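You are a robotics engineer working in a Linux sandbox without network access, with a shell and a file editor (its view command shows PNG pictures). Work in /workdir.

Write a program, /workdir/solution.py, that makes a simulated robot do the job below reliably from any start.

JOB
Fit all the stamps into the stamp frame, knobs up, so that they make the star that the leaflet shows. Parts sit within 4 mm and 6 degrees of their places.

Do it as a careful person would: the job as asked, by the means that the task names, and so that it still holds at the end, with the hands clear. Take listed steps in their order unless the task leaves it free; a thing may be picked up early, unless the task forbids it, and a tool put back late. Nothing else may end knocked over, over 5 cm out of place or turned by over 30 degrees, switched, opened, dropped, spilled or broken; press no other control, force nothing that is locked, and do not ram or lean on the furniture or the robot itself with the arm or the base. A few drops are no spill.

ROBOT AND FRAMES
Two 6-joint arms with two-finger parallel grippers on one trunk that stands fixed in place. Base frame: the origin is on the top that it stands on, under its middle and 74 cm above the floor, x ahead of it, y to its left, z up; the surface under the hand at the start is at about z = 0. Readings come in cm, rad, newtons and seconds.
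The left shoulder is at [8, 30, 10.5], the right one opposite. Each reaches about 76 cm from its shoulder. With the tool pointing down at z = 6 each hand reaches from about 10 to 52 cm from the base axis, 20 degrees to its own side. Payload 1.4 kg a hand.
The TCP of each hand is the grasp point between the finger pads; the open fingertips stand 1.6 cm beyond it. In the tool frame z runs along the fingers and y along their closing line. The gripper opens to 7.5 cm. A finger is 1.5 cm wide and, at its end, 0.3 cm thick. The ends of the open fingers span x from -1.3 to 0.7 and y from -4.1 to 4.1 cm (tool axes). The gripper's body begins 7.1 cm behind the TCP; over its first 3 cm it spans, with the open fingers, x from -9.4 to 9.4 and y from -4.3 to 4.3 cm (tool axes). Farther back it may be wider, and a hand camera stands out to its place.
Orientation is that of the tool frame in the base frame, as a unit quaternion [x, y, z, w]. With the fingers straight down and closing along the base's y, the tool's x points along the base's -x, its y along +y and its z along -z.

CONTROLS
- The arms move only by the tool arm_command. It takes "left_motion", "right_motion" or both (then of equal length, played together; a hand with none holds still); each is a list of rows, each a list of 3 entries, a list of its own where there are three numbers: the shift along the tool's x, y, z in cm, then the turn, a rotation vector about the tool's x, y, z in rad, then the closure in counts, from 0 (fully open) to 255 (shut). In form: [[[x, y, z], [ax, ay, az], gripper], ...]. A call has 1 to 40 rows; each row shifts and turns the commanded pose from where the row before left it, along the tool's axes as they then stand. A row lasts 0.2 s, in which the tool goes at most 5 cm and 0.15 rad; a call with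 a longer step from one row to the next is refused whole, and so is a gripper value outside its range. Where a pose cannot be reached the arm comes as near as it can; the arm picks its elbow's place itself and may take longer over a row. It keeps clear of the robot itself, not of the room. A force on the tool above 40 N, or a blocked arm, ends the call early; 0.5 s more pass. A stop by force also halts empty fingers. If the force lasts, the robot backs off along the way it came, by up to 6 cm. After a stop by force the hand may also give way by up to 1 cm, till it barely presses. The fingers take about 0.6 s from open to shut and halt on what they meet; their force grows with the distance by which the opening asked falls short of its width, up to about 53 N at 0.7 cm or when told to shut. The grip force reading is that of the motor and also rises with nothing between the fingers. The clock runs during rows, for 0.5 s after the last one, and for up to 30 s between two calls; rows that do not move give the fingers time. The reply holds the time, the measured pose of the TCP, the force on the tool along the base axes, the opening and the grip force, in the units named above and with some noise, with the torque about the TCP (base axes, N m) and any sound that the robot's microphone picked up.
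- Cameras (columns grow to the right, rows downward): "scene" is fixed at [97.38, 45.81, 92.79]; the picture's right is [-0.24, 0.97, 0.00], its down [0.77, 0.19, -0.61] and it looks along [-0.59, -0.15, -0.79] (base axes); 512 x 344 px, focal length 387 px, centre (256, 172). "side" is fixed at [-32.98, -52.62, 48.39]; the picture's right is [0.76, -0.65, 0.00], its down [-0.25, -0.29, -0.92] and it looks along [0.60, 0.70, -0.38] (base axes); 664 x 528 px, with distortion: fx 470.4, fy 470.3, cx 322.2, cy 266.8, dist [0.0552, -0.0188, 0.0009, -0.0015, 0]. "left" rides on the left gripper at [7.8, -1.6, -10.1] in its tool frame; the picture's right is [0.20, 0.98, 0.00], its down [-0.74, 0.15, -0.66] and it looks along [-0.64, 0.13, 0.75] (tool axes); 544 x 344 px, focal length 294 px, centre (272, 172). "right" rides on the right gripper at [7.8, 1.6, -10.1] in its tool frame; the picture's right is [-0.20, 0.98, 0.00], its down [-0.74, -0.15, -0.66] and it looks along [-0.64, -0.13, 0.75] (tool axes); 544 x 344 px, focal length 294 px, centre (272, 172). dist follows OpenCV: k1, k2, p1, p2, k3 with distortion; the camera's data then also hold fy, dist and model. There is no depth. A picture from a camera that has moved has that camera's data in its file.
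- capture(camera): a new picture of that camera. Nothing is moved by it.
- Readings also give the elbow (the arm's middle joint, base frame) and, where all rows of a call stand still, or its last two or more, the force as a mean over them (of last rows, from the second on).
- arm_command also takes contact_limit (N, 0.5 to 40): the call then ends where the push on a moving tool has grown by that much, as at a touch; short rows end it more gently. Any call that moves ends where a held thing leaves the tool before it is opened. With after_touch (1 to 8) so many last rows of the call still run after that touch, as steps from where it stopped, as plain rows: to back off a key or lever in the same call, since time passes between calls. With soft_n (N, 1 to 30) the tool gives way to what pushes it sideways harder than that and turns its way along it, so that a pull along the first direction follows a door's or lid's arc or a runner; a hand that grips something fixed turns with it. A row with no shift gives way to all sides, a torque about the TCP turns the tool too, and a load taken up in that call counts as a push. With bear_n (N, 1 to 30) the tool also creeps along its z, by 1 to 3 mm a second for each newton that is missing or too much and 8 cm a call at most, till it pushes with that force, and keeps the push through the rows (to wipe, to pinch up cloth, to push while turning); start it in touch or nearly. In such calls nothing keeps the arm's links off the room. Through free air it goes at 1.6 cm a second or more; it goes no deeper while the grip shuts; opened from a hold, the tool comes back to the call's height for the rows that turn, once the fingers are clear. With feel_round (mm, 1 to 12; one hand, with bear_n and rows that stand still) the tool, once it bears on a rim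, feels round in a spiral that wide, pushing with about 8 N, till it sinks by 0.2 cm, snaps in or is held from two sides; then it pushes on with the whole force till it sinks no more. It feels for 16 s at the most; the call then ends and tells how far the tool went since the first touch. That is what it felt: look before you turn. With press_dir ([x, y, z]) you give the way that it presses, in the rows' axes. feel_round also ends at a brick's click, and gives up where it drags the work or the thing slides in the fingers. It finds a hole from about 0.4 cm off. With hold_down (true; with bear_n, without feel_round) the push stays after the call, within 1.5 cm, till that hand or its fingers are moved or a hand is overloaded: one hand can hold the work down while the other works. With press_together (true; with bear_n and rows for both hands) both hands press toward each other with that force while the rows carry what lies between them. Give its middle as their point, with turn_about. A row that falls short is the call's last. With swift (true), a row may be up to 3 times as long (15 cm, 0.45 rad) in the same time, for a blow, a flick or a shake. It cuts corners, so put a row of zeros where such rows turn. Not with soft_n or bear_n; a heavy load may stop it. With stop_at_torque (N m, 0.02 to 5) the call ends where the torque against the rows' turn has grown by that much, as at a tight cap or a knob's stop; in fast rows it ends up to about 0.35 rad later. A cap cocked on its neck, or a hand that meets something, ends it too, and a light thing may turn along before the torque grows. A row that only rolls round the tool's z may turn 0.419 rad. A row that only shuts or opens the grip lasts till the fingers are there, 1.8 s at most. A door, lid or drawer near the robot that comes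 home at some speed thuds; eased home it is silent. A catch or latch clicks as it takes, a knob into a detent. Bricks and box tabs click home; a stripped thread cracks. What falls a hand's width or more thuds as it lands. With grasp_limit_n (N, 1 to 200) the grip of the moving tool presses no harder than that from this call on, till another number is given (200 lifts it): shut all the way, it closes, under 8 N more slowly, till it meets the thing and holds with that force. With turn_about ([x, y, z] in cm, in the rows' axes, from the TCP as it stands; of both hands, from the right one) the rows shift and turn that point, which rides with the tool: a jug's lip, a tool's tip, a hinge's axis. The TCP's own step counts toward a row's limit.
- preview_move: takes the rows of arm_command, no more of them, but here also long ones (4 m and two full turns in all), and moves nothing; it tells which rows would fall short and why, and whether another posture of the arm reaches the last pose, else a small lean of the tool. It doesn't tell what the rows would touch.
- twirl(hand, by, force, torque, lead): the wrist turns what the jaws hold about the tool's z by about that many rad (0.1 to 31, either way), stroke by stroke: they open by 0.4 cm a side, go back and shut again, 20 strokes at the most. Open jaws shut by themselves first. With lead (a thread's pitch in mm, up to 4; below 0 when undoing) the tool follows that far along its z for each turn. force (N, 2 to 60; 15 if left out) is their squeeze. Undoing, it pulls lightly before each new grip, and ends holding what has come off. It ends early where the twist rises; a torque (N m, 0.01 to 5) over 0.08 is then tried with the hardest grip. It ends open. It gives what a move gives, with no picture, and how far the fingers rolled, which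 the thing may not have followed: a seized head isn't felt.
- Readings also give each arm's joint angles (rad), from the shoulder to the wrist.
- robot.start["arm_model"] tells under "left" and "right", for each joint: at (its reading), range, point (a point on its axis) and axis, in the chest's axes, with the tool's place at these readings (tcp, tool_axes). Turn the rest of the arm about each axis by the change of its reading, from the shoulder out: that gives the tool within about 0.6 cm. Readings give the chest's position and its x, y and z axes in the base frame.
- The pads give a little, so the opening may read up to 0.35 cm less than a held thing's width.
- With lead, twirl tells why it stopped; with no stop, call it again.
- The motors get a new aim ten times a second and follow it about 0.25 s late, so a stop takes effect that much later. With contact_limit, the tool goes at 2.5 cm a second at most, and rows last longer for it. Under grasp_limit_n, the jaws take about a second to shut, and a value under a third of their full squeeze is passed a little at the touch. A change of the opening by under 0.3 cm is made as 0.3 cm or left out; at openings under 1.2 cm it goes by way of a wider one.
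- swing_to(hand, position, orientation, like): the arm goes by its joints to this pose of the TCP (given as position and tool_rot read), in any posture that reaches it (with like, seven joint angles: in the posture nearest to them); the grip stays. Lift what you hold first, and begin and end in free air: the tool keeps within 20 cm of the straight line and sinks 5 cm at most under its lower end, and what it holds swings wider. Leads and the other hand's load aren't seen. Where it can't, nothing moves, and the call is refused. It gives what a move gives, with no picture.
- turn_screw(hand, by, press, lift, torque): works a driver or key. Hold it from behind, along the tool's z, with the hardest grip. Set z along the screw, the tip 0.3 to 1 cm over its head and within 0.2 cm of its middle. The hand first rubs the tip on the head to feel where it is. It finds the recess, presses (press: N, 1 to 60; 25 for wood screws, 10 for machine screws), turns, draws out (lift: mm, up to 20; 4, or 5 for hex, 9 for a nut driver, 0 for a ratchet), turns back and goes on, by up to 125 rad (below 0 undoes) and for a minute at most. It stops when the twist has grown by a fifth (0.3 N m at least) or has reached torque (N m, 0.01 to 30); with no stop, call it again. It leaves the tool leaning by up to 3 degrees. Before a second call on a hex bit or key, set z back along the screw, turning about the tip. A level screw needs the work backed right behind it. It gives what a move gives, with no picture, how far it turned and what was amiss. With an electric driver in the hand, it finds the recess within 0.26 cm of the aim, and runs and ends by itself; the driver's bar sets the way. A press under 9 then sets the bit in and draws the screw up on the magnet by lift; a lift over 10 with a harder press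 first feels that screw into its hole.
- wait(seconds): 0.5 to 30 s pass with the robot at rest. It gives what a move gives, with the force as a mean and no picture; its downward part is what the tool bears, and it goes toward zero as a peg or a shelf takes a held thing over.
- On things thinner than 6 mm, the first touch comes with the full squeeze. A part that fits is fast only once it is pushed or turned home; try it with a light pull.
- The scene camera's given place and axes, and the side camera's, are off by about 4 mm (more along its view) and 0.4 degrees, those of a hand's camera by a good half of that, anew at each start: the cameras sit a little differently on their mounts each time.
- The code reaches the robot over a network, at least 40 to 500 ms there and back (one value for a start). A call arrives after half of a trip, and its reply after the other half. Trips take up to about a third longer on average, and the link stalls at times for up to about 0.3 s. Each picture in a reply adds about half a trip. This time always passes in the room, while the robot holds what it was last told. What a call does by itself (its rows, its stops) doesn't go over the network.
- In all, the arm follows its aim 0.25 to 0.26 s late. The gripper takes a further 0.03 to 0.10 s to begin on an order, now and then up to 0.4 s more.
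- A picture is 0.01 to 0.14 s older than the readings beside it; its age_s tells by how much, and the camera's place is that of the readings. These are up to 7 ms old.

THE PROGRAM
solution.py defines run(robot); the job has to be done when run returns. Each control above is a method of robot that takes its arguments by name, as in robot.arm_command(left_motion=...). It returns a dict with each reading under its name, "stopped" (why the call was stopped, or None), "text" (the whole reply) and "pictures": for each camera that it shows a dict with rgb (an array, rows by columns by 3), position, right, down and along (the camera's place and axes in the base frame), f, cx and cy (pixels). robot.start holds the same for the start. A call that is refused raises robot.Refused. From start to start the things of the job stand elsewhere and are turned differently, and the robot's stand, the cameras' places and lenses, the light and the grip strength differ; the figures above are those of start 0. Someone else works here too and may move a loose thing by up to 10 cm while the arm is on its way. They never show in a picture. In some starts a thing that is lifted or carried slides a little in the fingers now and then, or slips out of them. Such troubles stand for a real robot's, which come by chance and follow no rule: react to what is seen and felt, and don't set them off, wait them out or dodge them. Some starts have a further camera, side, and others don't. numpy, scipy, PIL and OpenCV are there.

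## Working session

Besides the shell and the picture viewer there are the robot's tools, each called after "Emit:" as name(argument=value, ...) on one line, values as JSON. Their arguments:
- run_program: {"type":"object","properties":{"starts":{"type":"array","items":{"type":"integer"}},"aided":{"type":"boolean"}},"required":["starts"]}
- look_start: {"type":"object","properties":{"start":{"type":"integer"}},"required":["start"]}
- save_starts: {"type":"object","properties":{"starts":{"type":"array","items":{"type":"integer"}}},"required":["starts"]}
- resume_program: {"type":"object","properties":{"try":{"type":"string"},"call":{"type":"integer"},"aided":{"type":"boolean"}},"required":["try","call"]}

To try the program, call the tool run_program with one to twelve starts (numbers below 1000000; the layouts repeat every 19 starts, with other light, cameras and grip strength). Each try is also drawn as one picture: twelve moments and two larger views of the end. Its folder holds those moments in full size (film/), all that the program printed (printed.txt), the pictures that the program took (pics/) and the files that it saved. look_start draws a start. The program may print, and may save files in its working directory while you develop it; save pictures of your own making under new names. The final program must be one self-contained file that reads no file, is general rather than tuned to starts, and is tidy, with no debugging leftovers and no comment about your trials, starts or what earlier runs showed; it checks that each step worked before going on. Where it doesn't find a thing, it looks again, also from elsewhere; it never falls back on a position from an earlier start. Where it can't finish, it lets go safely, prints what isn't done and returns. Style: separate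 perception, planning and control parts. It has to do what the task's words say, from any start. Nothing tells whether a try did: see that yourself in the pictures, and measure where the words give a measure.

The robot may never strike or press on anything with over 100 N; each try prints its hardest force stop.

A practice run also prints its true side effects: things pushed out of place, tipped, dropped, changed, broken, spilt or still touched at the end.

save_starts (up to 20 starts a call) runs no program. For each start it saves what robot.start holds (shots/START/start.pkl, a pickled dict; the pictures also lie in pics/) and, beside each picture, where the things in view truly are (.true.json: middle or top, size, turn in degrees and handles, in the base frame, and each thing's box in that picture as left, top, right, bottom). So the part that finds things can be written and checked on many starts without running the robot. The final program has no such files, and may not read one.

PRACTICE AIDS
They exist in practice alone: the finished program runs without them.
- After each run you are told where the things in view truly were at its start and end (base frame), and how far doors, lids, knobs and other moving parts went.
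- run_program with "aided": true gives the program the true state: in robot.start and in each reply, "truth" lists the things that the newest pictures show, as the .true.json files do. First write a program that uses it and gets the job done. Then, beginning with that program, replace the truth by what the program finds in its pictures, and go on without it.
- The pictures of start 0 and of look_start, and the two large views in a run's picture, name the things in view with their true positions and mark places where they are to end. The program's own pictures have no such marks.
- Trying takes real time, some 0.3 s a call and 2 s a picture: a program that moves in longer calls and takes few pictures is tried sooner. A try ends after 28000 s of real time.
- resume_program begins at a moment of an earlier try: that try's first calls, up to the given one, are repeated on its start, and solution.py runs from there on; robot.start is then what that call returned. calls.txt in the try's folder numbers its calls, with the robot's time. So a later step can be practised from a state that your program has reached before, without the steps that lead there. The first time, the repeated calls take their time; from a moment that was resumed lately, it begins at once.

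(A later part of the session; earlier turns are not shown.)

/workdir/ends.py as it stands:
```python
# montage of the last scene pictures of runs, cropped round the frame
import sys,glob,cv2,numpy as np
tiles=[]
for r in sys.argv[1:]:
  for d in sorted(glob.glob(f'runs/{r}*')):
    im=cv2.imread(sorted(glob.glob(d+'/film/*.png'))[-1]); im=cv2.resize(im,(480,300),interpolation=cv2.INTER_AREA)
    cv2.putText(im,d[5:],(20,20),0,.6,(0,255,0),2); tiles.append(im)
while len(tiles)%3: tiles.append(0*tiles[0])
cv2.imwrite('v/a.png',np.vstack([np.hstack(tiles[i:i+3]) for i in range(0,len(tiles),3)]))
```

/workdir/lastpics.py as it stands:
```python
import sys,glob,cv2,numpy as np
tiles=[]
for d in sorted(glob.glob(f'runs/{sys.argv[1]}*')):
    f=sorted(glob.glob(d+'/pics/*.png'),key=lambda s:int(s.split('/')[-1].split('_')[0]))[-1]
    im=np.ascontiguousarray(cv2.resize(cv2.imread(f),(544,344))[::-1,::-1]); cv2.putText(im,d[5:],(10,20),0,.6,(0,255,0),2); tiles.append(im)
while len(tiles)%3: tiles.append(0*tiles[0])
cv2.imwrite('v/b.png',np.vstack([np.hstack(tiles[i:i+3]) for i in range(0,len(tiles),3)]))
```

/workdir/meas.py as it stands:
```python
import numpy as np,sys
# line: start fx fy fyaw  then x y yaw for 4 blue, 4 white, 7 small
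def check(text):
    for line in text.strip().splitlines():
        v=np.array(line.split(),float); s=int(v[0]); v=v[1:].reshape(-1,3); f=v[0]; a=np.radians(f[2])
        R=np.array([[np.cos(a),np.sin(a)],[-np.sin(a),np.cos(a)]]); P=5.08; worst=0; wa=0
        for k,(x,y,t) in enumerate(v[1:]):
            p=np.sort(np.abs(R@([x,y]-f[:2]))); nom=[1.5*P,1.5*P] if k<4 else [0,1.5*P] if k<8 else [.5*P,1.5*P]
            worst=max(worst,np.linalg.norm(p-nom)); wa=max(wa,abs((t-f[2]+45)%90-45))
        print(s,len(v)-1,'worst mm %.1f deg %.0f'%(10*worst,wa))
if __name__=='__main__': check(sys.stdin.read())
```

Emit:
run_program(starts=[77,78,79,80,84,87,89,90,91,92,93,94])

```text
start 77: the program ran to its end; ended at 812 s after 666 calls; force stops 0; side effects: none; picture: runs/020_start77/film.png
truly, at the start (base frame, cm): stamp frame middle [32.0, 30.3, 1.3], turned -83.0 degrees; small square stamp middle [14.1, 12.2, 2.0], turned -97.0 degrees; small square stamp middle [40.3, 84.4, 2.0], turned -49.0 degrees; small square stamp middle [9.9, -5.0, 2.0], turned 56.0 degrees; small square stamp middle [9.0, 51.1, 2.0], turned 138.0 degrees; large triangle stamp middle [32.4, -15.3, 2.0], turned 170.0 degrees; large triangle stamp middle [39.6, 51.2, 2.0], turned -94.0 degrees; large triangle stamp middle [46.8, 9.4, 2.0], turned 77.0 degrees; large triangle stamp middle [31.4, 67.7, 2.0], turned -1.0 degrees; small triangle stamp middle [33.2, 12.5, 2.0], turned 64.0 degrees; small triangle stamp middle [17.5, 77.8, 2.0], turned -176.0 degrees; small triangle stamp middle [37.5, -4.6, 2.0], turned -45.0 degrees; small triangle stamp middle [65.4, 63.3, 2.0], turned -26.0 degrees; small triangle stamp middle [56.9, 0.4, 2.0], turned -95.0 degrees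; small triangle stamp middle [38.2, -23.6, 2.0], turned -118.0 degrees; small triangle stamp middle [17.9, 64.2, 2.0], turned 79.0 degrees
truly, at the end (base frame, cm): stamp frame middle [32.0, 30.3, 1.3], turned -83.0 degrees; small square stamp middle [25.3, 21.7, 3.6], turned -83.0 degrees; small square stamp middle [38.7, 38.8, 3.6], turned -83.0 degrees; small square stamp middle [40.5, 23.6, 3.6], turned -83.0 degrees; small square stamp middle [23.5, 37.0, 3.6], turned 97.0 degrees; large triangle stamp middle [31.1, 37.8, 3.6], turned -173.0 degrees; large triangle stamp middle [24.3, 29.4, 3.6], turned -83.0 degrees; large triangle stamp middle [39.7, 31.2, 3.6], turned 97.0 degrees; large triangle stamp middle [33.0, 22.6, 3.6], turned 7.0 degrees; small triangle stamp middle [33.7, 38.3, 3.6], turned 97.0 degrees; small triangle stamp middle [24.1, 31.9, 3.6], turned -173.0 degrees; small triangle stamp middle [40.0, 28.6, 3.6], turned 7.0 degrees; small triangle stamp middle [30.2, 22.3, 3.6], turned -83.0 degrees; small triangle stamp middle [35.5, 22.9, 3.6], turned -173.0 degrees; small triangle stamp middle [24.6, 26.7, 3.6], turned 97.0 degrees; small triangle stamp middle [28.5, 37.6, 3.6], turned 8.0 degrees
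All stamps sit in their places.

start 78: the program ran to its end; ended at 1143 s after 745 calls; force stops 0; side effects: none; picture: runs/020_start78/film.png
truly, at the start (base frame, cm): stamp frame middle [35.0, -27.4, 1.3], turned -85.0 degrees; small square stamp middle [28.0, -60.7, 2.0], turned 176.0 degrees; small square stamp middle [45.7, 23.1, 2.0], turned 115.0 degrees; small square stamp middle [16.7, -58.2, 2.0], turned -166.0 degrees; small square stamp middle [36.9, 13.9, 2.0], turned 117.0 degrees; large triangle stamp middle [17.3, -69.7, 2.0], turned -98.0 degrees; large triangle stamp middle [44.7, 2.6, 2.0], turned -41.0 degrees; large triangle stamp middle [46.9, -51.2, 2.0], turned 77.0 degrees; large triangle stamp middle [22.6, 10.6, 2.0], turned 124.0 degrees; small triangle stamp middle [43.3, -69.7, 2.0], turned 144.0 degrees; small triangle stamp middle [45.9, 14.0, 2.0], turned 124.0 degrees; small triangle stamp middle [59.0, -58.5, 2.0], turned -65.0 degrees; small triangle stamp middle [64.3, 18.2, 2.0], turned 67.0 degrees; small triangle stamp middle [14.4, -45.2, 2.0], turned 85.0 degrees; small triangle stamp middle [31.3, -51.4, 2.0], turned -118.0 degrees; small triangle stamp middle [55.2, 8.0, 2.0], turned -5.0 degrees
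truly, at the end (base frame, cm): stamp frame middle [35.0, -27.4, 1.3], turned -85.0 degrees; small square stamp middle [28.0, -35.8, 3.6], turned -175.0 degrees; small square stamp middle [41.9, -19.1, 3.6], turned 5.0 degrees; small square stamp middle [26.6, -20.5, 3.6], turned -85.0 degrees; small square stamp middle [43.3, -34.4, 3.6], turned 5.0 degrees; large triangle stamp middle [35.7, -35.1, 3.6], turned 5.0 degrees; large triangle stamp middle [27.3, -28.3, 3.6], turned -85.0 degrees; large triangle stamp middle [42.6, -26.7, 3.6], turned 95.0 degrees; large triangle stamp middle [34.2, -19.8, 3.6], turned -175.0 degrees; small triangle stamp middle [27.1, -25.5, 3.6], turned -175.0 degrees; small triangle stamp middle [42.9, -29.3, 3.6], turned 5.0 degrees; small triangle stamp middle [37.0, -19.5, 3.6], turned 95.0 degrees; small triangle stamp middle [32.9, -35.4, 3.6], turned -85.0 degrees; small triangle stamp middle [27.5, -30.7, 3.6], turned 95.0 degrees; small triangle stamp middle [42.4, -24.1, 3.6], turned -84.0 degrees; small triangle stamp middle [38.2, -34.9, 3.6], turned -175.0 degrees
All stamps sit in their places.

start 79: the program ran to its end; ended at 837 s after 642 calls; force stops 0; side effects: none; picture: runs/020_start79/film.png
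truly, at the start (base frame, cm): stamp frame middle [30.8, 20.0, 1.3], turned -89.0 degrees; small square stamp middle [27.9, -11.2, 2.0], turned 167.0 degrees; small square stamp middle [50.2, 61.8, 2.0], turned 158.0 degrees; small square stamp middle [57.0, -10.0, 2.0], turned 28.0 degrees; small square stamp middle [40.6, 52.2, 2.0], turned 162.0 degrees; large triangle stamp middle [10.4, 4.3, 2.0], turned 111.0 degrees; large triangle stamp middle [38.5, 40.5, 2.0], turned -99.0 degrees; large triangle stamp middle [44.0, -0.5, 2.0], turned 82.0 degrees; large triangle stamp middle [11.0, 51.0, 2.0], turned 70.0 degrees; small triangle stamp middle [37.2, -21.2, 2.0], turned -149.0 degrees; small triangle stamp middle [21.1, 63.3, 2.0], turned 97.0 degrees; small triangle stamp middle [25.0, -21.4, 2.0], turned 140.0 degrees; small triangle stamp middle [54.4, 51.8, 2.0], turned 175.0 degrees; small triangle stamp middle [41.8, -12.6, 2.0], turned 26.0 degrees; small triangle stamp middle [47.4, -26.3, 2.0], turned -61.0 degrees; small triangle stamp middle [37.4, 62.7, 2.0], turned 138.0 degrees
truly, at the end (base frame, cm): stamp frame middle [30.8, 20.0, 1.3], turned -89.0 degrees; small square stamp middle [38.6, 12.5, 3.6], turned -179.0 degrees; small square stamp middle [38.3, 27.8, 3.6], turned 91.0 degrees; small square stamp middle [22.9, 27.5, 3.6], turned 91.0 degrees; small square stamp middle [23.2, 12.2, 3.6], turned 92.0 degrees; large triangle stamp middle [23.1, 19.9, 3.6], turned -89.0 degrees; large triangle stamp middle [30.6, 27.7, 3.6], turned -179.0 degrees; large triangle stamp middle [38.5, 20.1, 3.6], turned 91.0 degrees; large triangle stamp middle [30.9, 12.4, 3.6], turned 1.0 degrees; small triangle stamp middle [28.2, 12.3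, 3.6], turned -88.0 degrees; small triangle stamp middle [38.6, 17.5, 3.6], turned 1.0 degrees; small triangle stamp middle [23.0, 22.4, 3.6], turned -179.0 degrees; small triangle stamp middle [33.3, 27.7, 3.6], turned 91.0 degrees; small triangle stamp middle [33.5, 12.3, 3.6], turned -178.0 degrees; small triangle stamp middle [38.4, 22.9, 3.6], turned -89.0 degrees; small triangle stamp middle [23.1, 17.3, 3.6], turned 91.0 degrees
Setback: stopped in row 5 (right hand): the held thing left the tool; the commanded pose is now the measured one
All stamps sit in their places.

start 80: the program ran to its end; ended at 1403 s after 884 calls; force stops 0; side effects: none; picture: runs/020_start80/film.png
truly, at the start (base frame, cm): stamp frame middle [26.9, -18.3, 1.3], turned -98.0 degrees; small square stamp middle [14.9, -39.4, 2.0], turned 5.0 degrees; small square stamp middle [29.0, 2.0, 2.0], turned 159.0 degrees; small square stamp middle [56.1, -61.9, 2.0], turned 54.0 degrees; small square stamp middle [61.6, 19.0, 2.0], turned 105.0 degrees; large triangle stamp middle [4.1, -45.3, 2.0], turned 89.0 degrees; large triangle stamp middle [42.0, 9.0, 2.0], turned -131.0 degrees; large triangle stamp middle [46.3, -27.2, 2.0], turned 70.0 degrees; large triangle stamp middle [15.4, 18.6, 2.0], turned -145.0 degrees; small triangle stamp middle [34.8, -52.6, 2.0], turned 88.0 degrees; small triangle stamp middle [28.3, 32.3, 2.0], turned 80.0 degrees; small triangle stamp middle [25.7, -46.3, 2.0], turned 177.0 degrees; small triangle stamp middle [34.6, 19.8, 2.0], turned -73.0 degrees; small triangle stamp middle [34.3, -36.9, 2.0], turned 119.0 degrees; small triangle stamp middle [44.2, -56.8, 2.0], turned -106.0 degrees; small triangle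 stamp middle [45.6, -4.7, 2.0], turned -23.0 degrees
truly, at the end (base frame, cm): stamp frame middle [26.9, -18.3, 1.3], turned -98.0 degrees; small square stamp middle [33.4, -27.1, 3.6], turned 82.0 degrees; small square stamp middle [20.4, -9.6, 3.6], turned 172.0 degrees; small square stamp middle [18.1, -24.8, 3.6], turned 81.0 degrees; small square stamp middle [35.6, -11.9, 3.6], turned -8.0 degrees; large triangle stamp middle [19.2, -17.3, 3.6], turned -99.0 degrees; large triangle stamp middle [27.9, -10.7, 3.6], turned 172.0 degrees; large triangle stamp middle [25.8, -25.9, 3.6], turned -8.0 degrees; large triangle stamp middle [34.5, -19.5, 3.6], turned 82.0 degrees; small triangle stamp middle [19.7, -14.6, 3.6], turned 171.0 degrees; small triangle stamp middle [30.6, -11.1, 3.6], turned 82.0 degrees; small triangle stamp middle [23.1, -25.5, 3.6], turned -99.0 degrees; small triangle stamp middle [34.1, -22.0, 3.6], turned -8.0 degrees; small triangle stamp middle [28.4, -26.3, 3.6], turned 172.0 degrees; small triangle stamp middle [18.9, -19.9, 3.6], turned 81.0 degrees; small triangle stamp middle [25.4, -10.3, 3.6], turned -8.0 degrees
Setback: the stamp lies differently than planned
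Setback: the stamp has tipped in the fingers
Setback: the stamp does not go in
Setback: the stamp lies differently than planned
Setback: the stamp lies differently than planned
All stamps sit in their places.

start 84: the program ran to its end; ended at 974 s after 658 calls; force stops 0; side effects: none; picture: runs/020_start84/film.png
truly, at the start (base frame, cm): stamp frame middle [30.2, -22.2, 1.3], turned -94.0 degrees; small square stamp middle [22.2, -48.0, 2.0], turned 169.0 degrees; small square stamp middle [57.1, 26.8, 2.0], turned 120.0 degrees; small square stamp middle [37.3, -68.8, 2.0], turned 128.0 degrees; small square stamp middle [12.2, -2.4, 2.0], turned -136.0 degrees; large triangle stamp middle [10.8, -52.9, 2.0], turned -116.0 degrees; large triangle stamp middle [41.2, 11.0, 2.0], turned 7.0 degrees; large triangle stamp middle [55.4, -50.4, 2.0], turned -149.0 degrees; large triangle stamp middle [25.0, 23.0, 2.0], turned 70.0 degrees; small triangle stamp middle [14.2, -39.9, 2.0], turned 80.0 degrees; small triangle stamp middle [39.3, 25.1, 2.0], turned 163.0 degrees; small triangle stamp middle [34.0, -49.7, 2.0], turned -26.0 degrees; small triangle stamp middle [62.7, 9.2, 2.0], turned 22.0 degrees; small triangle stamp middle [27.1, -60.9, 2.0], turned 69.0 degrees; small triangle stamp middle [51.3, -61.2, 2.0], turned -101.0 degrees; small triangle stamp middle [39.0, -2.0, 2.0], turned -165.0 degrees
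truly, at the end (base frame, cm): stamp frame middle [30.2, -22.2, 1.3], turned -94.0 degrees; small square stamp middle [23.1, -13.9, 3.6], turned -94.0 degrees; small square stamp middle [37.4, -30.3, 3.6], turned -4.0 degrees; small square stamp middle [38.4, -15.0, 3.6], turned 176.0 degrees; small square stamp middle [22.0, -29.3, 3.6], turned 176.0 degrees; large triangle stamp middle [29.7, -29.9, 3.6], turned -4.0 degrees; large triangle stamp middle [22.6, -21.6, 3.6], turned -94.0 degrees; large triangle stamp middle [37.9, -22.7, 3.6], turned 86.0 degrees; large triangle stamp middle [30.8, -14.5, 3.6], turned 176.0 degrees; small triangle stamp middle [22.8, -19.0, 3.6], turned 177.0 degrees; small triangle stamp middle [33.4, -14.6, 3.6], turned 87.0 degrees; small triangle stamp middle [37.7, -25.4, 3.6], turned -3.0 degrees; small triangle stamp middle [27.1, -29.7, 3.6], turned -94.0 degrees; small triangle stamp middle [32.4, -30.1, 3.6], turned 177.0 degrees; small triangle stamp middle [28.1, -14.4, 3.6], turned -4.0 degrees; small triangle stamp middle [22.4, -24.3, 3.6], turned 86.0 degrees
Setback: the stamp lies differently than planned
All stamps sit in their places.

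start 87: the program ran to its end; ended at 1082 s after 805 calls; force stops 0; side effects: none; picture: runs/020_start87/film.png
truly, at the start (base frame, cm): stamp frame middle [35.6, -20.3, 1.3], turned -89.0 degrees; small square stamp middle [32.1, -38.7, 2.0], turned -131.0 degrees; small square stamp middle [63.3, 6.9, 2.0], turned 157.0 degrees; small square stamp middle [29.2, -65.8, 2.0], turned 9.0 degrees; small square stamp middle [51.1, 17.1, 2.0], turned -45.0 degrees; large triangle stamp middle [7.7, -62.4, 2.0], turned -129.0 degrees; large triangle stamp middle [43.9, 3.7, 2.0], turned -65.0 degrees; large triangle stamp middle [43.6, -40.4, 2.0], turned 88.0 degrees; large triangle stamp middle [20.5, 17.8, 2.0], turned 123.0 degrees; small triangle stamp middle [19.5, -47.0, 2.0], turned 174.0 degrees; small triangle stamp middle [14.1, 5.7, 2.0], turned -61.0 degrees; small triangle stamp middle [27.8, -55.6, 2.0], turned -55.0 degrees; small triangle stamp middle [31.0, 32.7, 2.0], turned 73.0 degrees; small triangle stamp middle [41.5, -55.1, 2.0], turned -97.0 degrees; small triangle stamp middle [49.4, -54.2, 2.0], turned -155.0 degrees; small triangle stamp middle [30.0, 23.0, 2.0], turned 74.0 degrees
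truly, at the end (base frame, cm): stamp frame middle [35.6, -20.3, 1.3], turned -89.0 degrees; small square stamp middle [27.7, -12.8, 3.6], turned -88.0 degrees; small square stamp middle [43.4, -27.8, 3.6], turned 92.0 degrees; small square stamp middle [28.1, -28.2, 3.6], turned 92.0 degrees; small square stamp middle [43.1, -12.4, 3.6], turned -88.0 degrees; large triangle stamp middle [35.8, -28.0, 3.6], turned 2.0 degrees; large triangle stamp middle [27.9, -20.6, 3.6], turned -89.0 degrees; large triangle stamp middle [43.3, -20.2, 3.6], turned 91.0 degrees; large triangle stamp middle [35.5, -12.7, 3.6], turned -178.0 degrees; small triangle stamp middle [33.2, -28.1, 3.6], turned -89.0 degrees; small triangle stamp middle [38.2, -12.5, 3.6], turned 91.0 degrees; small triangle stamp middle [43.4, -22.7, 3.6], turned 2.0 degrees; small triangle stamp middle [27.9, -17.9, 3.6], turned 180.0 degrees; small triangle stamp middle [32.7, -12.7, 3.6], turned 2.0 degrees; small triangle stamp middle [43.3, -17.6, 3.6], turned -88.0 degrees; small triangle stamp middle [28.0, -23.2, 3.6], turned 92.0 degrees
Setback: the stamp lies differently than planned
All stamps sit in their places.

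start 89: the program ran to its end; ended at 768 s after 656 calls; force stops 0; side effects: none; picture: runs/020_start89/film.png
truly, at the start (base frame, cm): stamp frame middle [32.2, -21.4, 1.3], turned -89.0 degrees; small square stamp middle [43.6, -44.4, 2.0], turned -141.0 degrees; small square stamp middle [66.5, 6.7, 2.0], turned 168.0 degrees; small square stamp middle [46.4, -57.4, 2.0], turned -91.0 degrees; small square stamp middle [7.3, -10.9, 2.0], turned 109.0 degrees; large triangle stamp middle [51.2, -68.1, 2.0], turned -108.0 degrees; large triangle stamp middle [48.6, -19.1, 2.0], turned 93.0 degrees; large triangle stamp middle [30.6, -61.9, 2.0], turned -156.0 degrees; large triangle stamp middle [28.8, 28.9, 2.0], turned -9.0 degrees; small triangle stamp middle [30.2, -49.1, 2.0], turned -167.0 degrees; small triangle stamp middle [50.1, 10.6, 2.0], turned -145.0 degrees; small triangle stamp middle [23.2, -39.8, 2.0], turned 174.0 degrees; small triangle stamp middle [4.5, 13.5, 2.0], turned 51.0 degrees; small triangle stamp middle [14.5, -71.0, 2.0], turned 156.0 degrees; small triangle stamp middle [12.5, -46.7, 2.0], turned 27.0 degrees; small triangle stamp middle [48.8, 20.6, 2.0], turned 84.0 degrees
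truly, at the end (base frame, cm): stamp frame middle [32.2, -21.4, 1.3], turned -89.0 degrees; small square stamp middle [24.3, -13.9, 3.6], turned -89.0 degrees; small square stamp middle [40.1, -28.8, 3.6], turned 92.0 degrees; small square stamp middle [39.7, -13.5, 3.6], turned 1.0 degrees; small square stamp middle [24.7, -29.3, 3.6], turned 1.0 degrees; large triangle stamp middle [32.4, -29.1, 3.6], turned 1.0 degrees; large triangle stamp middle [39.9, -21.2, 3.6], turned 91.0 degrees; large triangle stamp middle [24.5, -21.6, 3.6], turned -89.0 degrees; large triangle stamp middle [32.0, -13.8, 3.6], turned -179.0 degrees; small triangle stamp middle [29.8, -29.2, 3.6], turned -89.0 degrees; small triangle stamp middle [34.7, -13.6, 3.6], turned 91.0 degrees; small triangle stamp middle [24.4, -19.0, 3.6], turned -179.0 degrees; small triangle stamp middle [40.0, -23.8, 3.6], turned 2.0 degrees; small triangle stamp middle [39.9, -18.6, 3.6], turned -88.0 degrees; small triangle stamp middle [24.6, -24.1, 3.6], turned 91.0 degrees; small triangle stamp middle [29.3, -13.7, 3.6], turned 1.0 degrees
Setback: the stamp lies differently than planned
Setback: no way is free
Setback: no way is free
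Setback: no stamp can be fetched
All stamps sit in their places.

start 90: the program ran to its end; ended at 832 s after 639 calls; force stops 0; side effects: none; picture: runs/020_start90/film.png
truly, at the start (base frame, cm): stamp frame middle [32.1, 20.3, 1.3], turned -96.0 degrees; small square stamp middle [25.7, -0.3, 2.0], turned -179.0 degrees; small square stamp middle [54.7, 47.9, 2.0], turned 73.0 degrees; small square stamp middle [48.7, -18.2, 2.0], turned 58.0 degrees; small square stamp middle [36.2, 59.8, 2.0], turned 165.0 degrees; large triangle stamp middle [13.5, 0.3, 2.0], turned -16.0 degrees; large triangle stamp middle [45.5, 46.9, 2.0], turned 95.0 degrees; large triangle stamp middle [44.1, -1.1, 2.0], turned 94.0 degrees; large triangle stamp middle [19.6, 65.5, 2.0], turned 58.0 degrees; small triangle stamp middle [7.5, -9.2, 2.0], turned 58.0 degrees; small triangle stamp middle [44.3, 56.6, 2.0], turned 14.0 degrees; small triangle stamp middle [36.3, -25.3, 2.0], turned -38.0 degrees; small triangle stamp middle [53.6, 55.5, 2.0], turned -180.0 degrees; small triangle stamp middle [17.4, -23.1, 2.0], turned 2.0 degrees; small triangle stamp middle [34.5, -5.6, 2.0], turned -159.0 degrees; small triangle stamp middle [40.1, 72.0, 2.0], turned 65.0 degrees
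truly, at the end (base frame, cm): stamp frame middle [32.1, 20.3, 1.3], turned -96.0 degrees; small square stamp middle [23.7, 13.5, 3.6], turned 174.0 degrees; small square stamp middle [40.6, 27.1, 3.6], turned 174.0 degrees; small square stamp middle [25.3, 28.8, 3.6], turned 174.0 degrees; small square stamp middle [38.9, 11.9, 3.6], turned 84.0 degrees; large triangle stamp middle [31.4, 12.6, 3.6], turned -6.0 degrees; large triangle stamp middle [39.8, 19.5, 3.6], turned 84.0 degrees; large triangle stamp middle [33.0, 28.0, 3.6], turned 174.0 degrees; large triangle stamp middle [24.4, 21.2, 3.6], turned -96.0 degrees; small triangle stamp middle [35.6, 27.7, 3.6], turned 84.0 degrees; small triangle stamp middle [39.5, 17.0, 3.6], turned -6.0 degrees; small triangle stamp middle [28.7, 13.0, 3.6], turned -95.0 degrees; small triangle stamp middle [24.7, 23.8, 3.6], turned 173.0 degrees; small triangle stamp middle [24.1, 18.4, 3.6], turned 84.0 degrees; small triangle stamp middle [40.1, 22.2, 3.6], turned -96.0 degrees; small triangle stamp middle [30.3, 28.3, 3.6], turned -6.0 degrees
All stamps sit in their places.

start 91: the program ran to its end; ended at 822 s after 606 calls; force stops 0; side effects: none; picture: runs/020_start91/film.png
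truly, at the start (base frame, cm): stamp frame middle [31.3, -19.6, 1.3], turned -90.0 degrees; small square stamp middle [47.7, -26.4, 2.0], turned -175.0 degrees; small square stamp middle [49.3, 15.4, 2.0], turned -144.0 degrees; small square stamp middle [53.4, -54.8, 2.0], turned 55.0 degrees; small square stamp middle [46.5, 24.0, 2.0], turned 143.0 degrees; large triangle stamp middle [34.0, -63.2, 2.0], turned -156.0 degrees; large triangle stamp middle [39.7, 3.5, 2.0], turned -83.0 degrees; large triangle stamp middle [45.7, -44.4, 2.0], turned 84.0 degrees; large triangle stamp middle [16.8, 14.7, 2.0], turned 74.0 degrees; small triangle stamp middle [15.6, -39.1, 2.0], turned -149.0 degrees; small triangle stamp middle [25.5, 25.5, 2.0], turned -4.0 degrees; small triangle stamp middle [35.5, -37.6, 2.0], turned -46.0 degrees; small triangle stamp middle [29.9, 17.2, 2.0], turned -173.0 degrees; small triangle stamp middle [44.4, -58.8, 2.0], turned -106.0 degrees; small triangle stamp middle [45.6, -69.0, 2.0], turned -179.0 degrees; small triangle stamp middle [47.7, -3.4, 2.0], turned -161.0 degrees
truly, at the end (base frame, cm): stamp frame middle [31.3, -19.6, 1.3], turned -90.0 degrees; small square stamp middle [39.0, -27.3, 3.6], turned -180.0 degrees; small square stamp middle [39.0, -11.9, 3.6], turned 180.0 degrees; small square stamp middle [23.6, -27.2, 3.6], turned -180.0 degrees; small square stamp middle [23.6, -11.9, 3.6], turned 90.0 degrees; large triangle stamp middle [23.6, -19.7, 3.6], turned -90.0 degrees; large triangle stamp middle [31.3, -11.9, 3.6], turned -180.0 degrees; large triangle stamp middle [39.0, -19.6, 3.6], turned 90.0 degrees; large triangle stamp middle [31.2, -27.3, 3.6], turned 0.0 degrees; small triangle stamp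 middle [28.6, -27.2, 3.6], turned -90.0 degrees; small triangle stamp middle [33.9, -11.9, 3.6], turned 90.0 degrees; small triangle stamp middle [39.0, -22.3, 3.6], turned -1.0 degrees; small triangle stamp middle [23.6, -17.0, 3.6], turned 179.0 degrees; small triangle stamp middle [28.7, -11.9, 3.6], turned 0.0 degrees; small triangle stamp middle [39.0, -16.9, 3.6], turned -90.0 degrees; small triangle stamp middle [33.9, -27.4, 3.6], turned -179.0 degrees
All stamps sit in their places.

start 92: the program ran to its end; ended at 713 s after 645 calls; force stops 0; side effects: none; picture: runs/020_start92/film.png
truly, at the start (base frame, cm): stamp frame middle [34.2, -16.7, 1.3], turned -88.0 degrees; small square stamp middle [41.7, -47.8, 2.0], turned 130.0 degrees; small square stamp middle [45.8, 15.5, 2.0], turned 89.0 degrees; small square stamp middle [39.4, -59.6, 2.0], turned 89.0 degrees; small square stamp middle [14.7, -1.9, 2.0], turned 111.0 degrees; large triangle stamp middle [28.4, -47.4, 2.0], turned 43.0 degrees; large triangle stamp middle [43.3, 3.7, 2.0], turned -169.0 degrees; large triangle stamp middle [11.0, -47.7, 2.0], turned -165.0 degrees; large triangle stamp middle [29.2, 22.3, 2.0], turned 43.0 degrees; small triangle stamp middle [20.9, -59.4, 2.0], turned -89.0 degrees; small triangle stamp middle [44.8, 29.2, 2.0], turned -59.0 degrees; small triangle stamp middle [18.0, -36.3, 2.0], turned 143.0 degrees; small triangle stamp middle [60.4, 6.3, 2.0], turned 161.0 degrees; small triangle stamp middle [51.1, -50.6, 2.0], turned 163.0 degrees; small triangle stamp middle [43.7, -72.3, 2.0], turned -16.0 degrees; small triangle stamp middle [55.1, 19.1, 2.0], turned -25.0 degrees
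truly, at the end (base frame, cm): stamp frame middle [34.2, -16.7, 1.3], turned -88.0 degrees; small square stamp middle [26.8, -24.7, 3.6], turned -178.0 degrees; small square stamp middle [42.1, -24.2, 3.6], turned -88.0 degrees; small square stamp middle [41.6, -8.9, 3.6], turned -178.0 degrees; small square stamp middle [26.2, -9.3, 3.6], turned 92.0 degrees; large triangle stamp middle [41.9, -16.5, 3.6], turned 92.0 degrees; large triangle stamp middle [33.9, -9.0, 3.6], turned -178.0 degrees; large triangle stamp middle [26.4, -17.1, 3.6], turned -88.0 degrees; large triangle stamp middle [34.4, -24.4, 3.6], turned 2.0 degrees; small triangle stamp middle [41.9, -19.1, 3.6], turned 2.0 degrees; small triangle stamp middle [36.5, -8.9, 3.6], turned 91.0 degrees; small triangle stamp middle [26.4, -14.5, 3.6], turned -178.0 degrees; small triangle stamp middle [31.8, -24.5, 3.6], turned -88.0 degrees; small triangle stamp middle [37.1, -24.4, 3.6], turned -177.0 degrees; small triangle stamp middle [41.8, -13.9, 3.6], turned -88.0 degrees; small triangle stamp middle [31.3, -9.1, 3.6], turned 2.0 degrees
All stamps sit in their places.

start 93: the program ran to its end; ended at 891 s after 681 calls; force stops 0; side effects: none; picture: runs/020_start93/film.png
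truly, at the start (base frame, cm): stamp frame middle [33.6, 30.1, 1.3], turned -87.0 degrees; small square stamp middle [7.7, 12.7, 2.0], turned -114.0 degrees; small square stamp middle [56.8, 80.0, 2.0], turned 41.0 degrees; small square stamp middle [27.4, -10.7, 2.0], turned -107.0 degrees; small square stamp middle [60.1, 71.7, 2.0], turned -2.0 degrees; large triangle stamp middle [10.8, -14.4, 2.0], turned 21.0 degrees; large triangle stamp middle [28.6, 53.2, 2.0], turned 141.0 degrees; large triangle stamp middle [44.2, 1.2, 2.0], turned 173.0 degrees; large triangle stamp middle [17.9, 66.7, 2.0], turned -28.0 degrees; small triangle stamp middle [55.4, -1.0, 2.0], turned -112.0 degrees; small triangle stamp middle [25.9, 82.5, 2.0], turned -148.0 degrees; small triangle stamp middle [29.9, 2.1, 2.0], turned 40.0 degrees; small triangle stamp middle [46.6, 53.5, 2.0], turned -17.0 degrees; small triangle stamp middle [16.6, 14.2, 2.0], turned -94.0 degrees; small triangle stamp middle [33.1, 11.4, 2.0], turned 131.0 degrees; small triangle stamp middle [57.6, 61.4, 2.0], turned -70.0 degrees
truly, at the end (base frame, cm): stamp frame middle [33.6, 30.1, 1.3], turned -87.0 degrees; small square stamp middle [26.2, 22.1, 3.6], turned -87.0 degrees; small square stamp middle [40.9, 38.2, 3.6], turned 2.0 degrees; small square stamp middle [41.6, 22.8, 3.6], turned -87.0 degrees; small square stamp middle [25.7, 37.5, 3.6], turned 3.0 degrees; large triangle stamp middle [33.9, 22.5, 3.6], turned 3.0 degrees; large triangle stamp middle [41.3, 30.4, 3.6], turned 92.0 degrees; large triangle stamp middle [33.3, 37.8, 3.6], turned -178.0 degrees; large triangle stamp middle [25.9, 29.8, 3.6], turned -87.0 degrees; small triangle stamp middle [41.4, 27.8, 3.6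], turned 3.0 degrees; small triangle stamp middle [25.8, 32.3, 3.6], turned -177.0 degrees; small triangle stamp middle [35.9, 38.0, 3.6], turned 92.0 degrees; small triangle stamp middle [31.2, 22.4, 3.6], turned -87.0 degrees; small triangle stamp middle [30.6, 37.7, 3.6], turned 2.0 degrees; small triangle stamp middle [36.6, 22.5, 3.6], turned -176.0 degrees; small triangle stamp middle [41.2, 33.0, 3.6], turned -87.0 degrees
All stamps sit in their places.

start 94: the program ran to its end; ended at 760 s after 729 calls; force stops 0; side effects: none; picture: runs/020_start94/film.png
truly, at the start (base frame, cm): stamp frame middle [29.9, -18.6, 1.3], turned -89.0 degrees; small square stamp middle [15.3, -47.9, 2.0], turned -86.0 degrees; small square stamp middle [54.3, 24.5, 2.0], turned 155.0 degrees; small square stamp middle [44.7, -61.4, 2.0], turned -105.0 degrees; small square stamp middle [30.9, 29.5, 2.0], turned -89.0 degrees; large triangle stamp middle [9.6, -58.0, 2.0], turned 170.0 degrees; large triangle stamp middle [34.7, 4.0, 2.0], turned -114.0 degrees; large triangle stamp middle [43.8, -44.0, 2.0], turned -140.0 degrees; large triangle stamp middle [16.1, 18.0, 2.0], turned -137.0 degrees; small triangle stamp middle [12.1, -70.7, 2.0], turned -66.0 degrees; small triangle stamp middle [44.3, 31.7, 2.0], turned 154.0 degrees; small triangle stamp middle [12.9, -39.5, 2.0], turned 74.0 degrees; small triangle stamp middle [47.4, 11.3, 2.0], turned -157.0 degrees; small triangle stamp middle [47.1, -23.9, 2.0], turned 19.0 degrees; small triangle stamp middle [57.5, -51.7, 2.0], turned -151.0 degrees; small triangle stamp middle [37.0, 16.5, 2.0], turned 136.0 degrees
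truly, at the end (base frame, cm): stamp frame middle [30.0, -18.6, 1.3], turned -89.0 degrees; small square stamp middle [22.2, -11.1, 3.6], turned 1.0 degrees; small square stamp middle [22.4, -26.5, 3.6], turned 1.0 degrees; small square stamp middle [37.8, -26.2, 3.6], turned -89.0 degrees; small square stamp middle [37.5, -10.8, 3.6], turned -179.0 degrees; large triangle stamp middle [22.3, -18.8, 3.6], turned -88.0 degrees; large triangle stamp middle [37.7, -18.4, 3.6], turned 91.0 degrees; large triangle stamp middle [29.9, -11.0, 3.6], turned -179.0 degrees; large triangle stamp middle [30.0, -26.3, 3.6], turned 2.0 degrees; small triangle stamp middle [37.7, -21.1, 3.6], turned 1.0 degrees; small triangle stamp middle [32.5, -10.8, 3.6], turned 91.0 degrees; small triangle stamp middle [22.2, -16.2, 3.6], turned -179.0 degrees; small triangle stamp middle [27.4, -26.4, 3.6], turned -89.0 degrees; small triangle stamp middle [27.2, -11.0, 3.6], turned 1.0 degrees; small triangle stamp middle [37.6, -15.8, 3.6], turned -89.0 degrees; small triangle stamp middle [32.8, -26.4, 3.6], turned -177.0 degrees
All stamps sit in their places.
```

```bash
cd /workdir; python meas.py <<'E'
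77 32.0 30.3 -83 25.3 21.7 -83 38.7 38.8 -83 40.5 23.6 -83 23.5 37.0 97 31.1 37.8 -173 24.3 29.4 -83 39.7 31.2 97 33.0 22.6 7 33.7 38.3 97 24.1 31.9 -173 40.0 28.6 7 30.2 22.3 -83 35.5 22.9 -173 24.6 26.7 97 28.5 37.6 8
78 35.0 -27.4 -85 28.0 -35.8 -175 41.9 -19.1 5 26.6 -20.5 -85 43.3 -34.4 5 35.7 -35.1 5 27.3 -28.3 -85 42.6 -26.7 95 34.2 -19.8 -175 27.1 -25.5 -175 42.9 -29.3 5 37.0 -19.5 95 32.9 -35.4 -85 27.5 -30.7 95 42.4 -24.1 -84 38.2 -34.9 -175
79 30.8 20.0 -89 38.6 12.5 -179 38.3 27.8 91 22.9 27.5 91 23.2 12.2 92 23.1 19.9 -89 30.6 27.7 -179 38.5 20.1 91 30.9 12.4 1 28.2 12.3 -88 38.6 17.5 1 23.0 22.4 -179 33.3 27.7 91 33.5 12.3 -178 38.4 22.9 -89 23.1 17.3 91
80 26.9 -18.3 -98 33.4 -27.1 82 20.4 -9.6 172 18.1 -24.8 81 35.6 -11.9 -8 19.2 -17.3 -99 27.9 -10.7 172 25.8 -25.9 -8 34.5 -19.5 82 19.7 -14.6 171 30.6 -11.1 82 23.1 -25.5 -99 34.1 -22.0 -8 28.4 -26.3 172 18.9 -19.9 81 25.4 -10.3 -8
84 30.2 -22.2 -94 23.1 -13.9 -94 37.4 -30.3 -4 38.4 -15.0 176 22.0 -29.3 176 29.7 -29.9 -4 22.6 -21.6 -94 37.9 -22.7 86 30.8 -14.5 176 22.8 -19.0 177 33.4 -14.6 87 37.7 -25.4 -3 27.1 -29.7 -94 32.4 -30.1 177 28.1 -14.4 -4 22.4 -24.3 86
87 35.6 -20.3 -89 27.7 -12.8 -88 43.4 -27.8 92 28.1 -28.2 92 43.1 -12.4 -88 35.8 -28.0 2 27.9 -20.6 -89 43.3 -20.2 91 35.5 -12.7 -178 33.2 -28.1 -89 38.2 -12.5 91 43.4 -22.7 2 27.9 -17.9 180 32.7 -12.7 2 43.3 -17.6 -88 28.0 -23.2 92
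89 32.2 -21.4 -89 24.3 -13.9 -89 40.1 -28.8 92 39.7 -13.5 1 24.7 -29.3 1 32.4 -29.1 1 39.9 -21.2 91 24.5 -21.6 -89 32.0 -13.8 -179 29.8 -29.2 -89 34.7 -13.6 91 24.4 -19.0 -179 40.0 -23.8 2 39.9 -18.6 -88 24.6 -24.1 91 29.3 -13.7 1
90 32.1 20.3 -96 23.7 13.5 174 40.6 27.1 174 25.3 28.8 174 38.9 11.9 84 31.4 12.6 -6 39.8 19.5 84 33.0 28.0 174 24.4 21.2 -96 35.6 27.7 84 39.5 17.0 -6 28.7 13.0 -95 24.7 23.8 173 24.1 18.4 84 40.1 22.2 -96 30.3 28.3 -6
91 31.3 -19.6 -90 39.0 -27.3 -180 39.0 -11.9 180 23.6 -27.2 -180 23.6 -11.9 90 23.6 -19.7 -90 31.3 -11.9 -180 39.0 -19.6 90 31.2 -27.3 0 28.6 -27.2 -90 33.9 -11.9 90 39.0 -22.3 -1 23.6 -17.0 179 28.7 -11.9 0 39.0 -16.9 -90 33.9 -27.4 -179
92 34.2 -16.7 -88 26.8 -24.7 -178 42.1 -24.2 -88 41.6 -8.9 -178 26.2 -9.3 92 41.9 -16.5 92 33.9 -9.0 -178 26.4 -17.1 -88 34.4 -24.4 2 41.9 -19.1 2 36.5 -8.9 91 26.4 -14.5 -178 31.8 -24.5 -88 37.1 -24.4 -177 41.8 -13.9 -88 31.3 -9.1 2
93 33.6 30.1 -87 26.2 22.1 -87 40.9 38.2 2 41.6 22.8 -87 25.7 37.5 3 33.9 22.5 3 41.3 30.4 92 33.3 37.8 -178 25.9 29.8 -87 41.4 27.8 3 25.8 32.3 -177 35.9 38.0 92 31.2 22.4 -87 30.6 37.7 2 36.6 22.5 -176 41.2 33.0 -87
94 30.0 -18.6 -89 22.2 -11.1 1 22.4 -26.5 1 37.8 -26.2 -89 37.5 -10.8 -179 22.3 -18.8 -88 37.7 -18.4 91 29.9 -11.0 -179 30.0 -26.3 2 37.7 -21.1 1 32.5 -10.8 91 22.2 -16.2 -179 27.4 -26.4 -89 27.2 -11.0 1 37.6 -15.8 -89 32.8 -26.4 -177
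E
python lastpics.py 020; python - <<'E'
import cv2; im=cv2.imread('/workdir/v/b.png'); cv2.imwrite('/workdir/v/b.png',cv2.resize(im,None,fx=.75,fy=.75,interpolation=cv2.INTER_AREA))
E
python ends.py 020; python -c "
import cv2; im=cv2.imread('/workdir/v/a.png'); cv2.imwrite('/workdir/v/a.png',cv2.resize(im,None,fx=.8,fy=.8,interpolation=cv2.INTER_AREA))"; md5sum solution.py runs/020_start94/solution.py
```

```text
77 15 worst mm 2.4 deg 1
78 15 worst mm 3.0 deg 1
79 15 worst mm 2.3 deg 1
80 15 worst mm 2.2 deg 1
84 15 worst mm 2.3 deg 1
87 15 worst mm 2.4 deg 1
89 15 worst mm 2.6 deg 1
90 15 worst mm 2.3 deg 1
91 15 worst mm 1.9 deg 1
92 15 worst mm 2.3 deg 1
93 15 worst mm 2.7 deg 1
94 15 worst mm 2.6 deg 2
b935d5939e58c74722ca691f6d2d46e1  solution.py
b935d5939e58c74722ca691f6d2d46e1  runs/020_start94/solution.py
```

View /workdir/v/b.png

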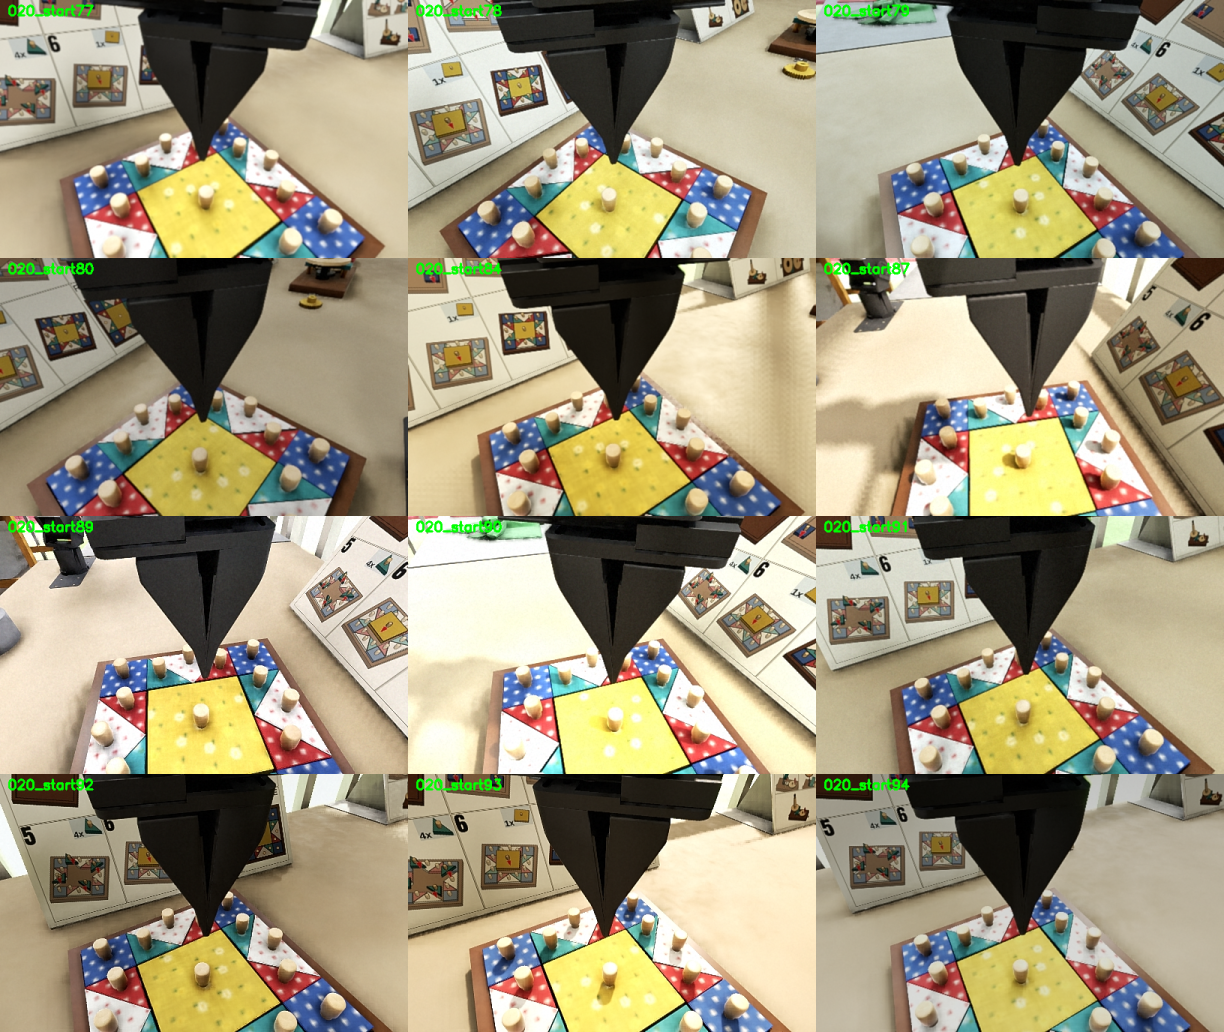

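View /workdir/v/a.png

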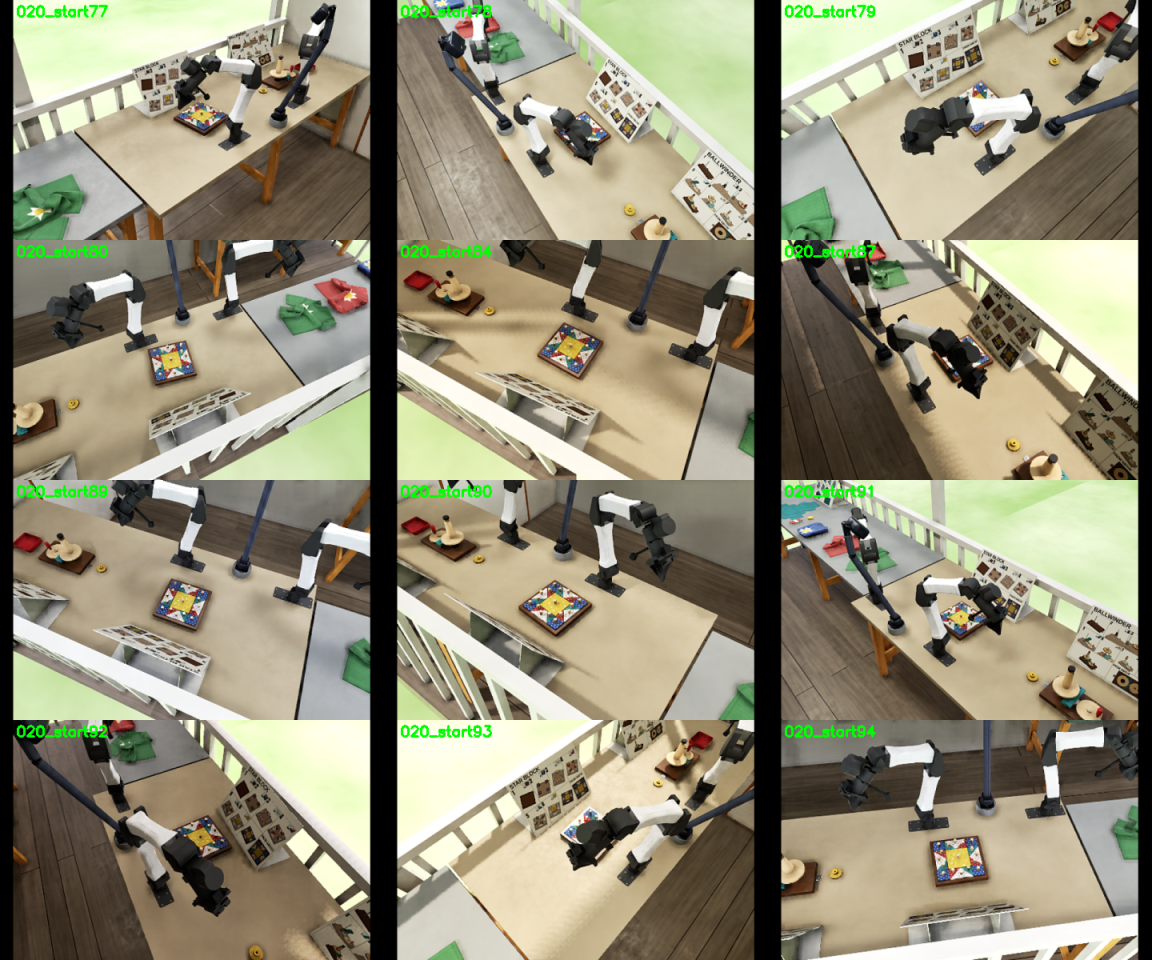

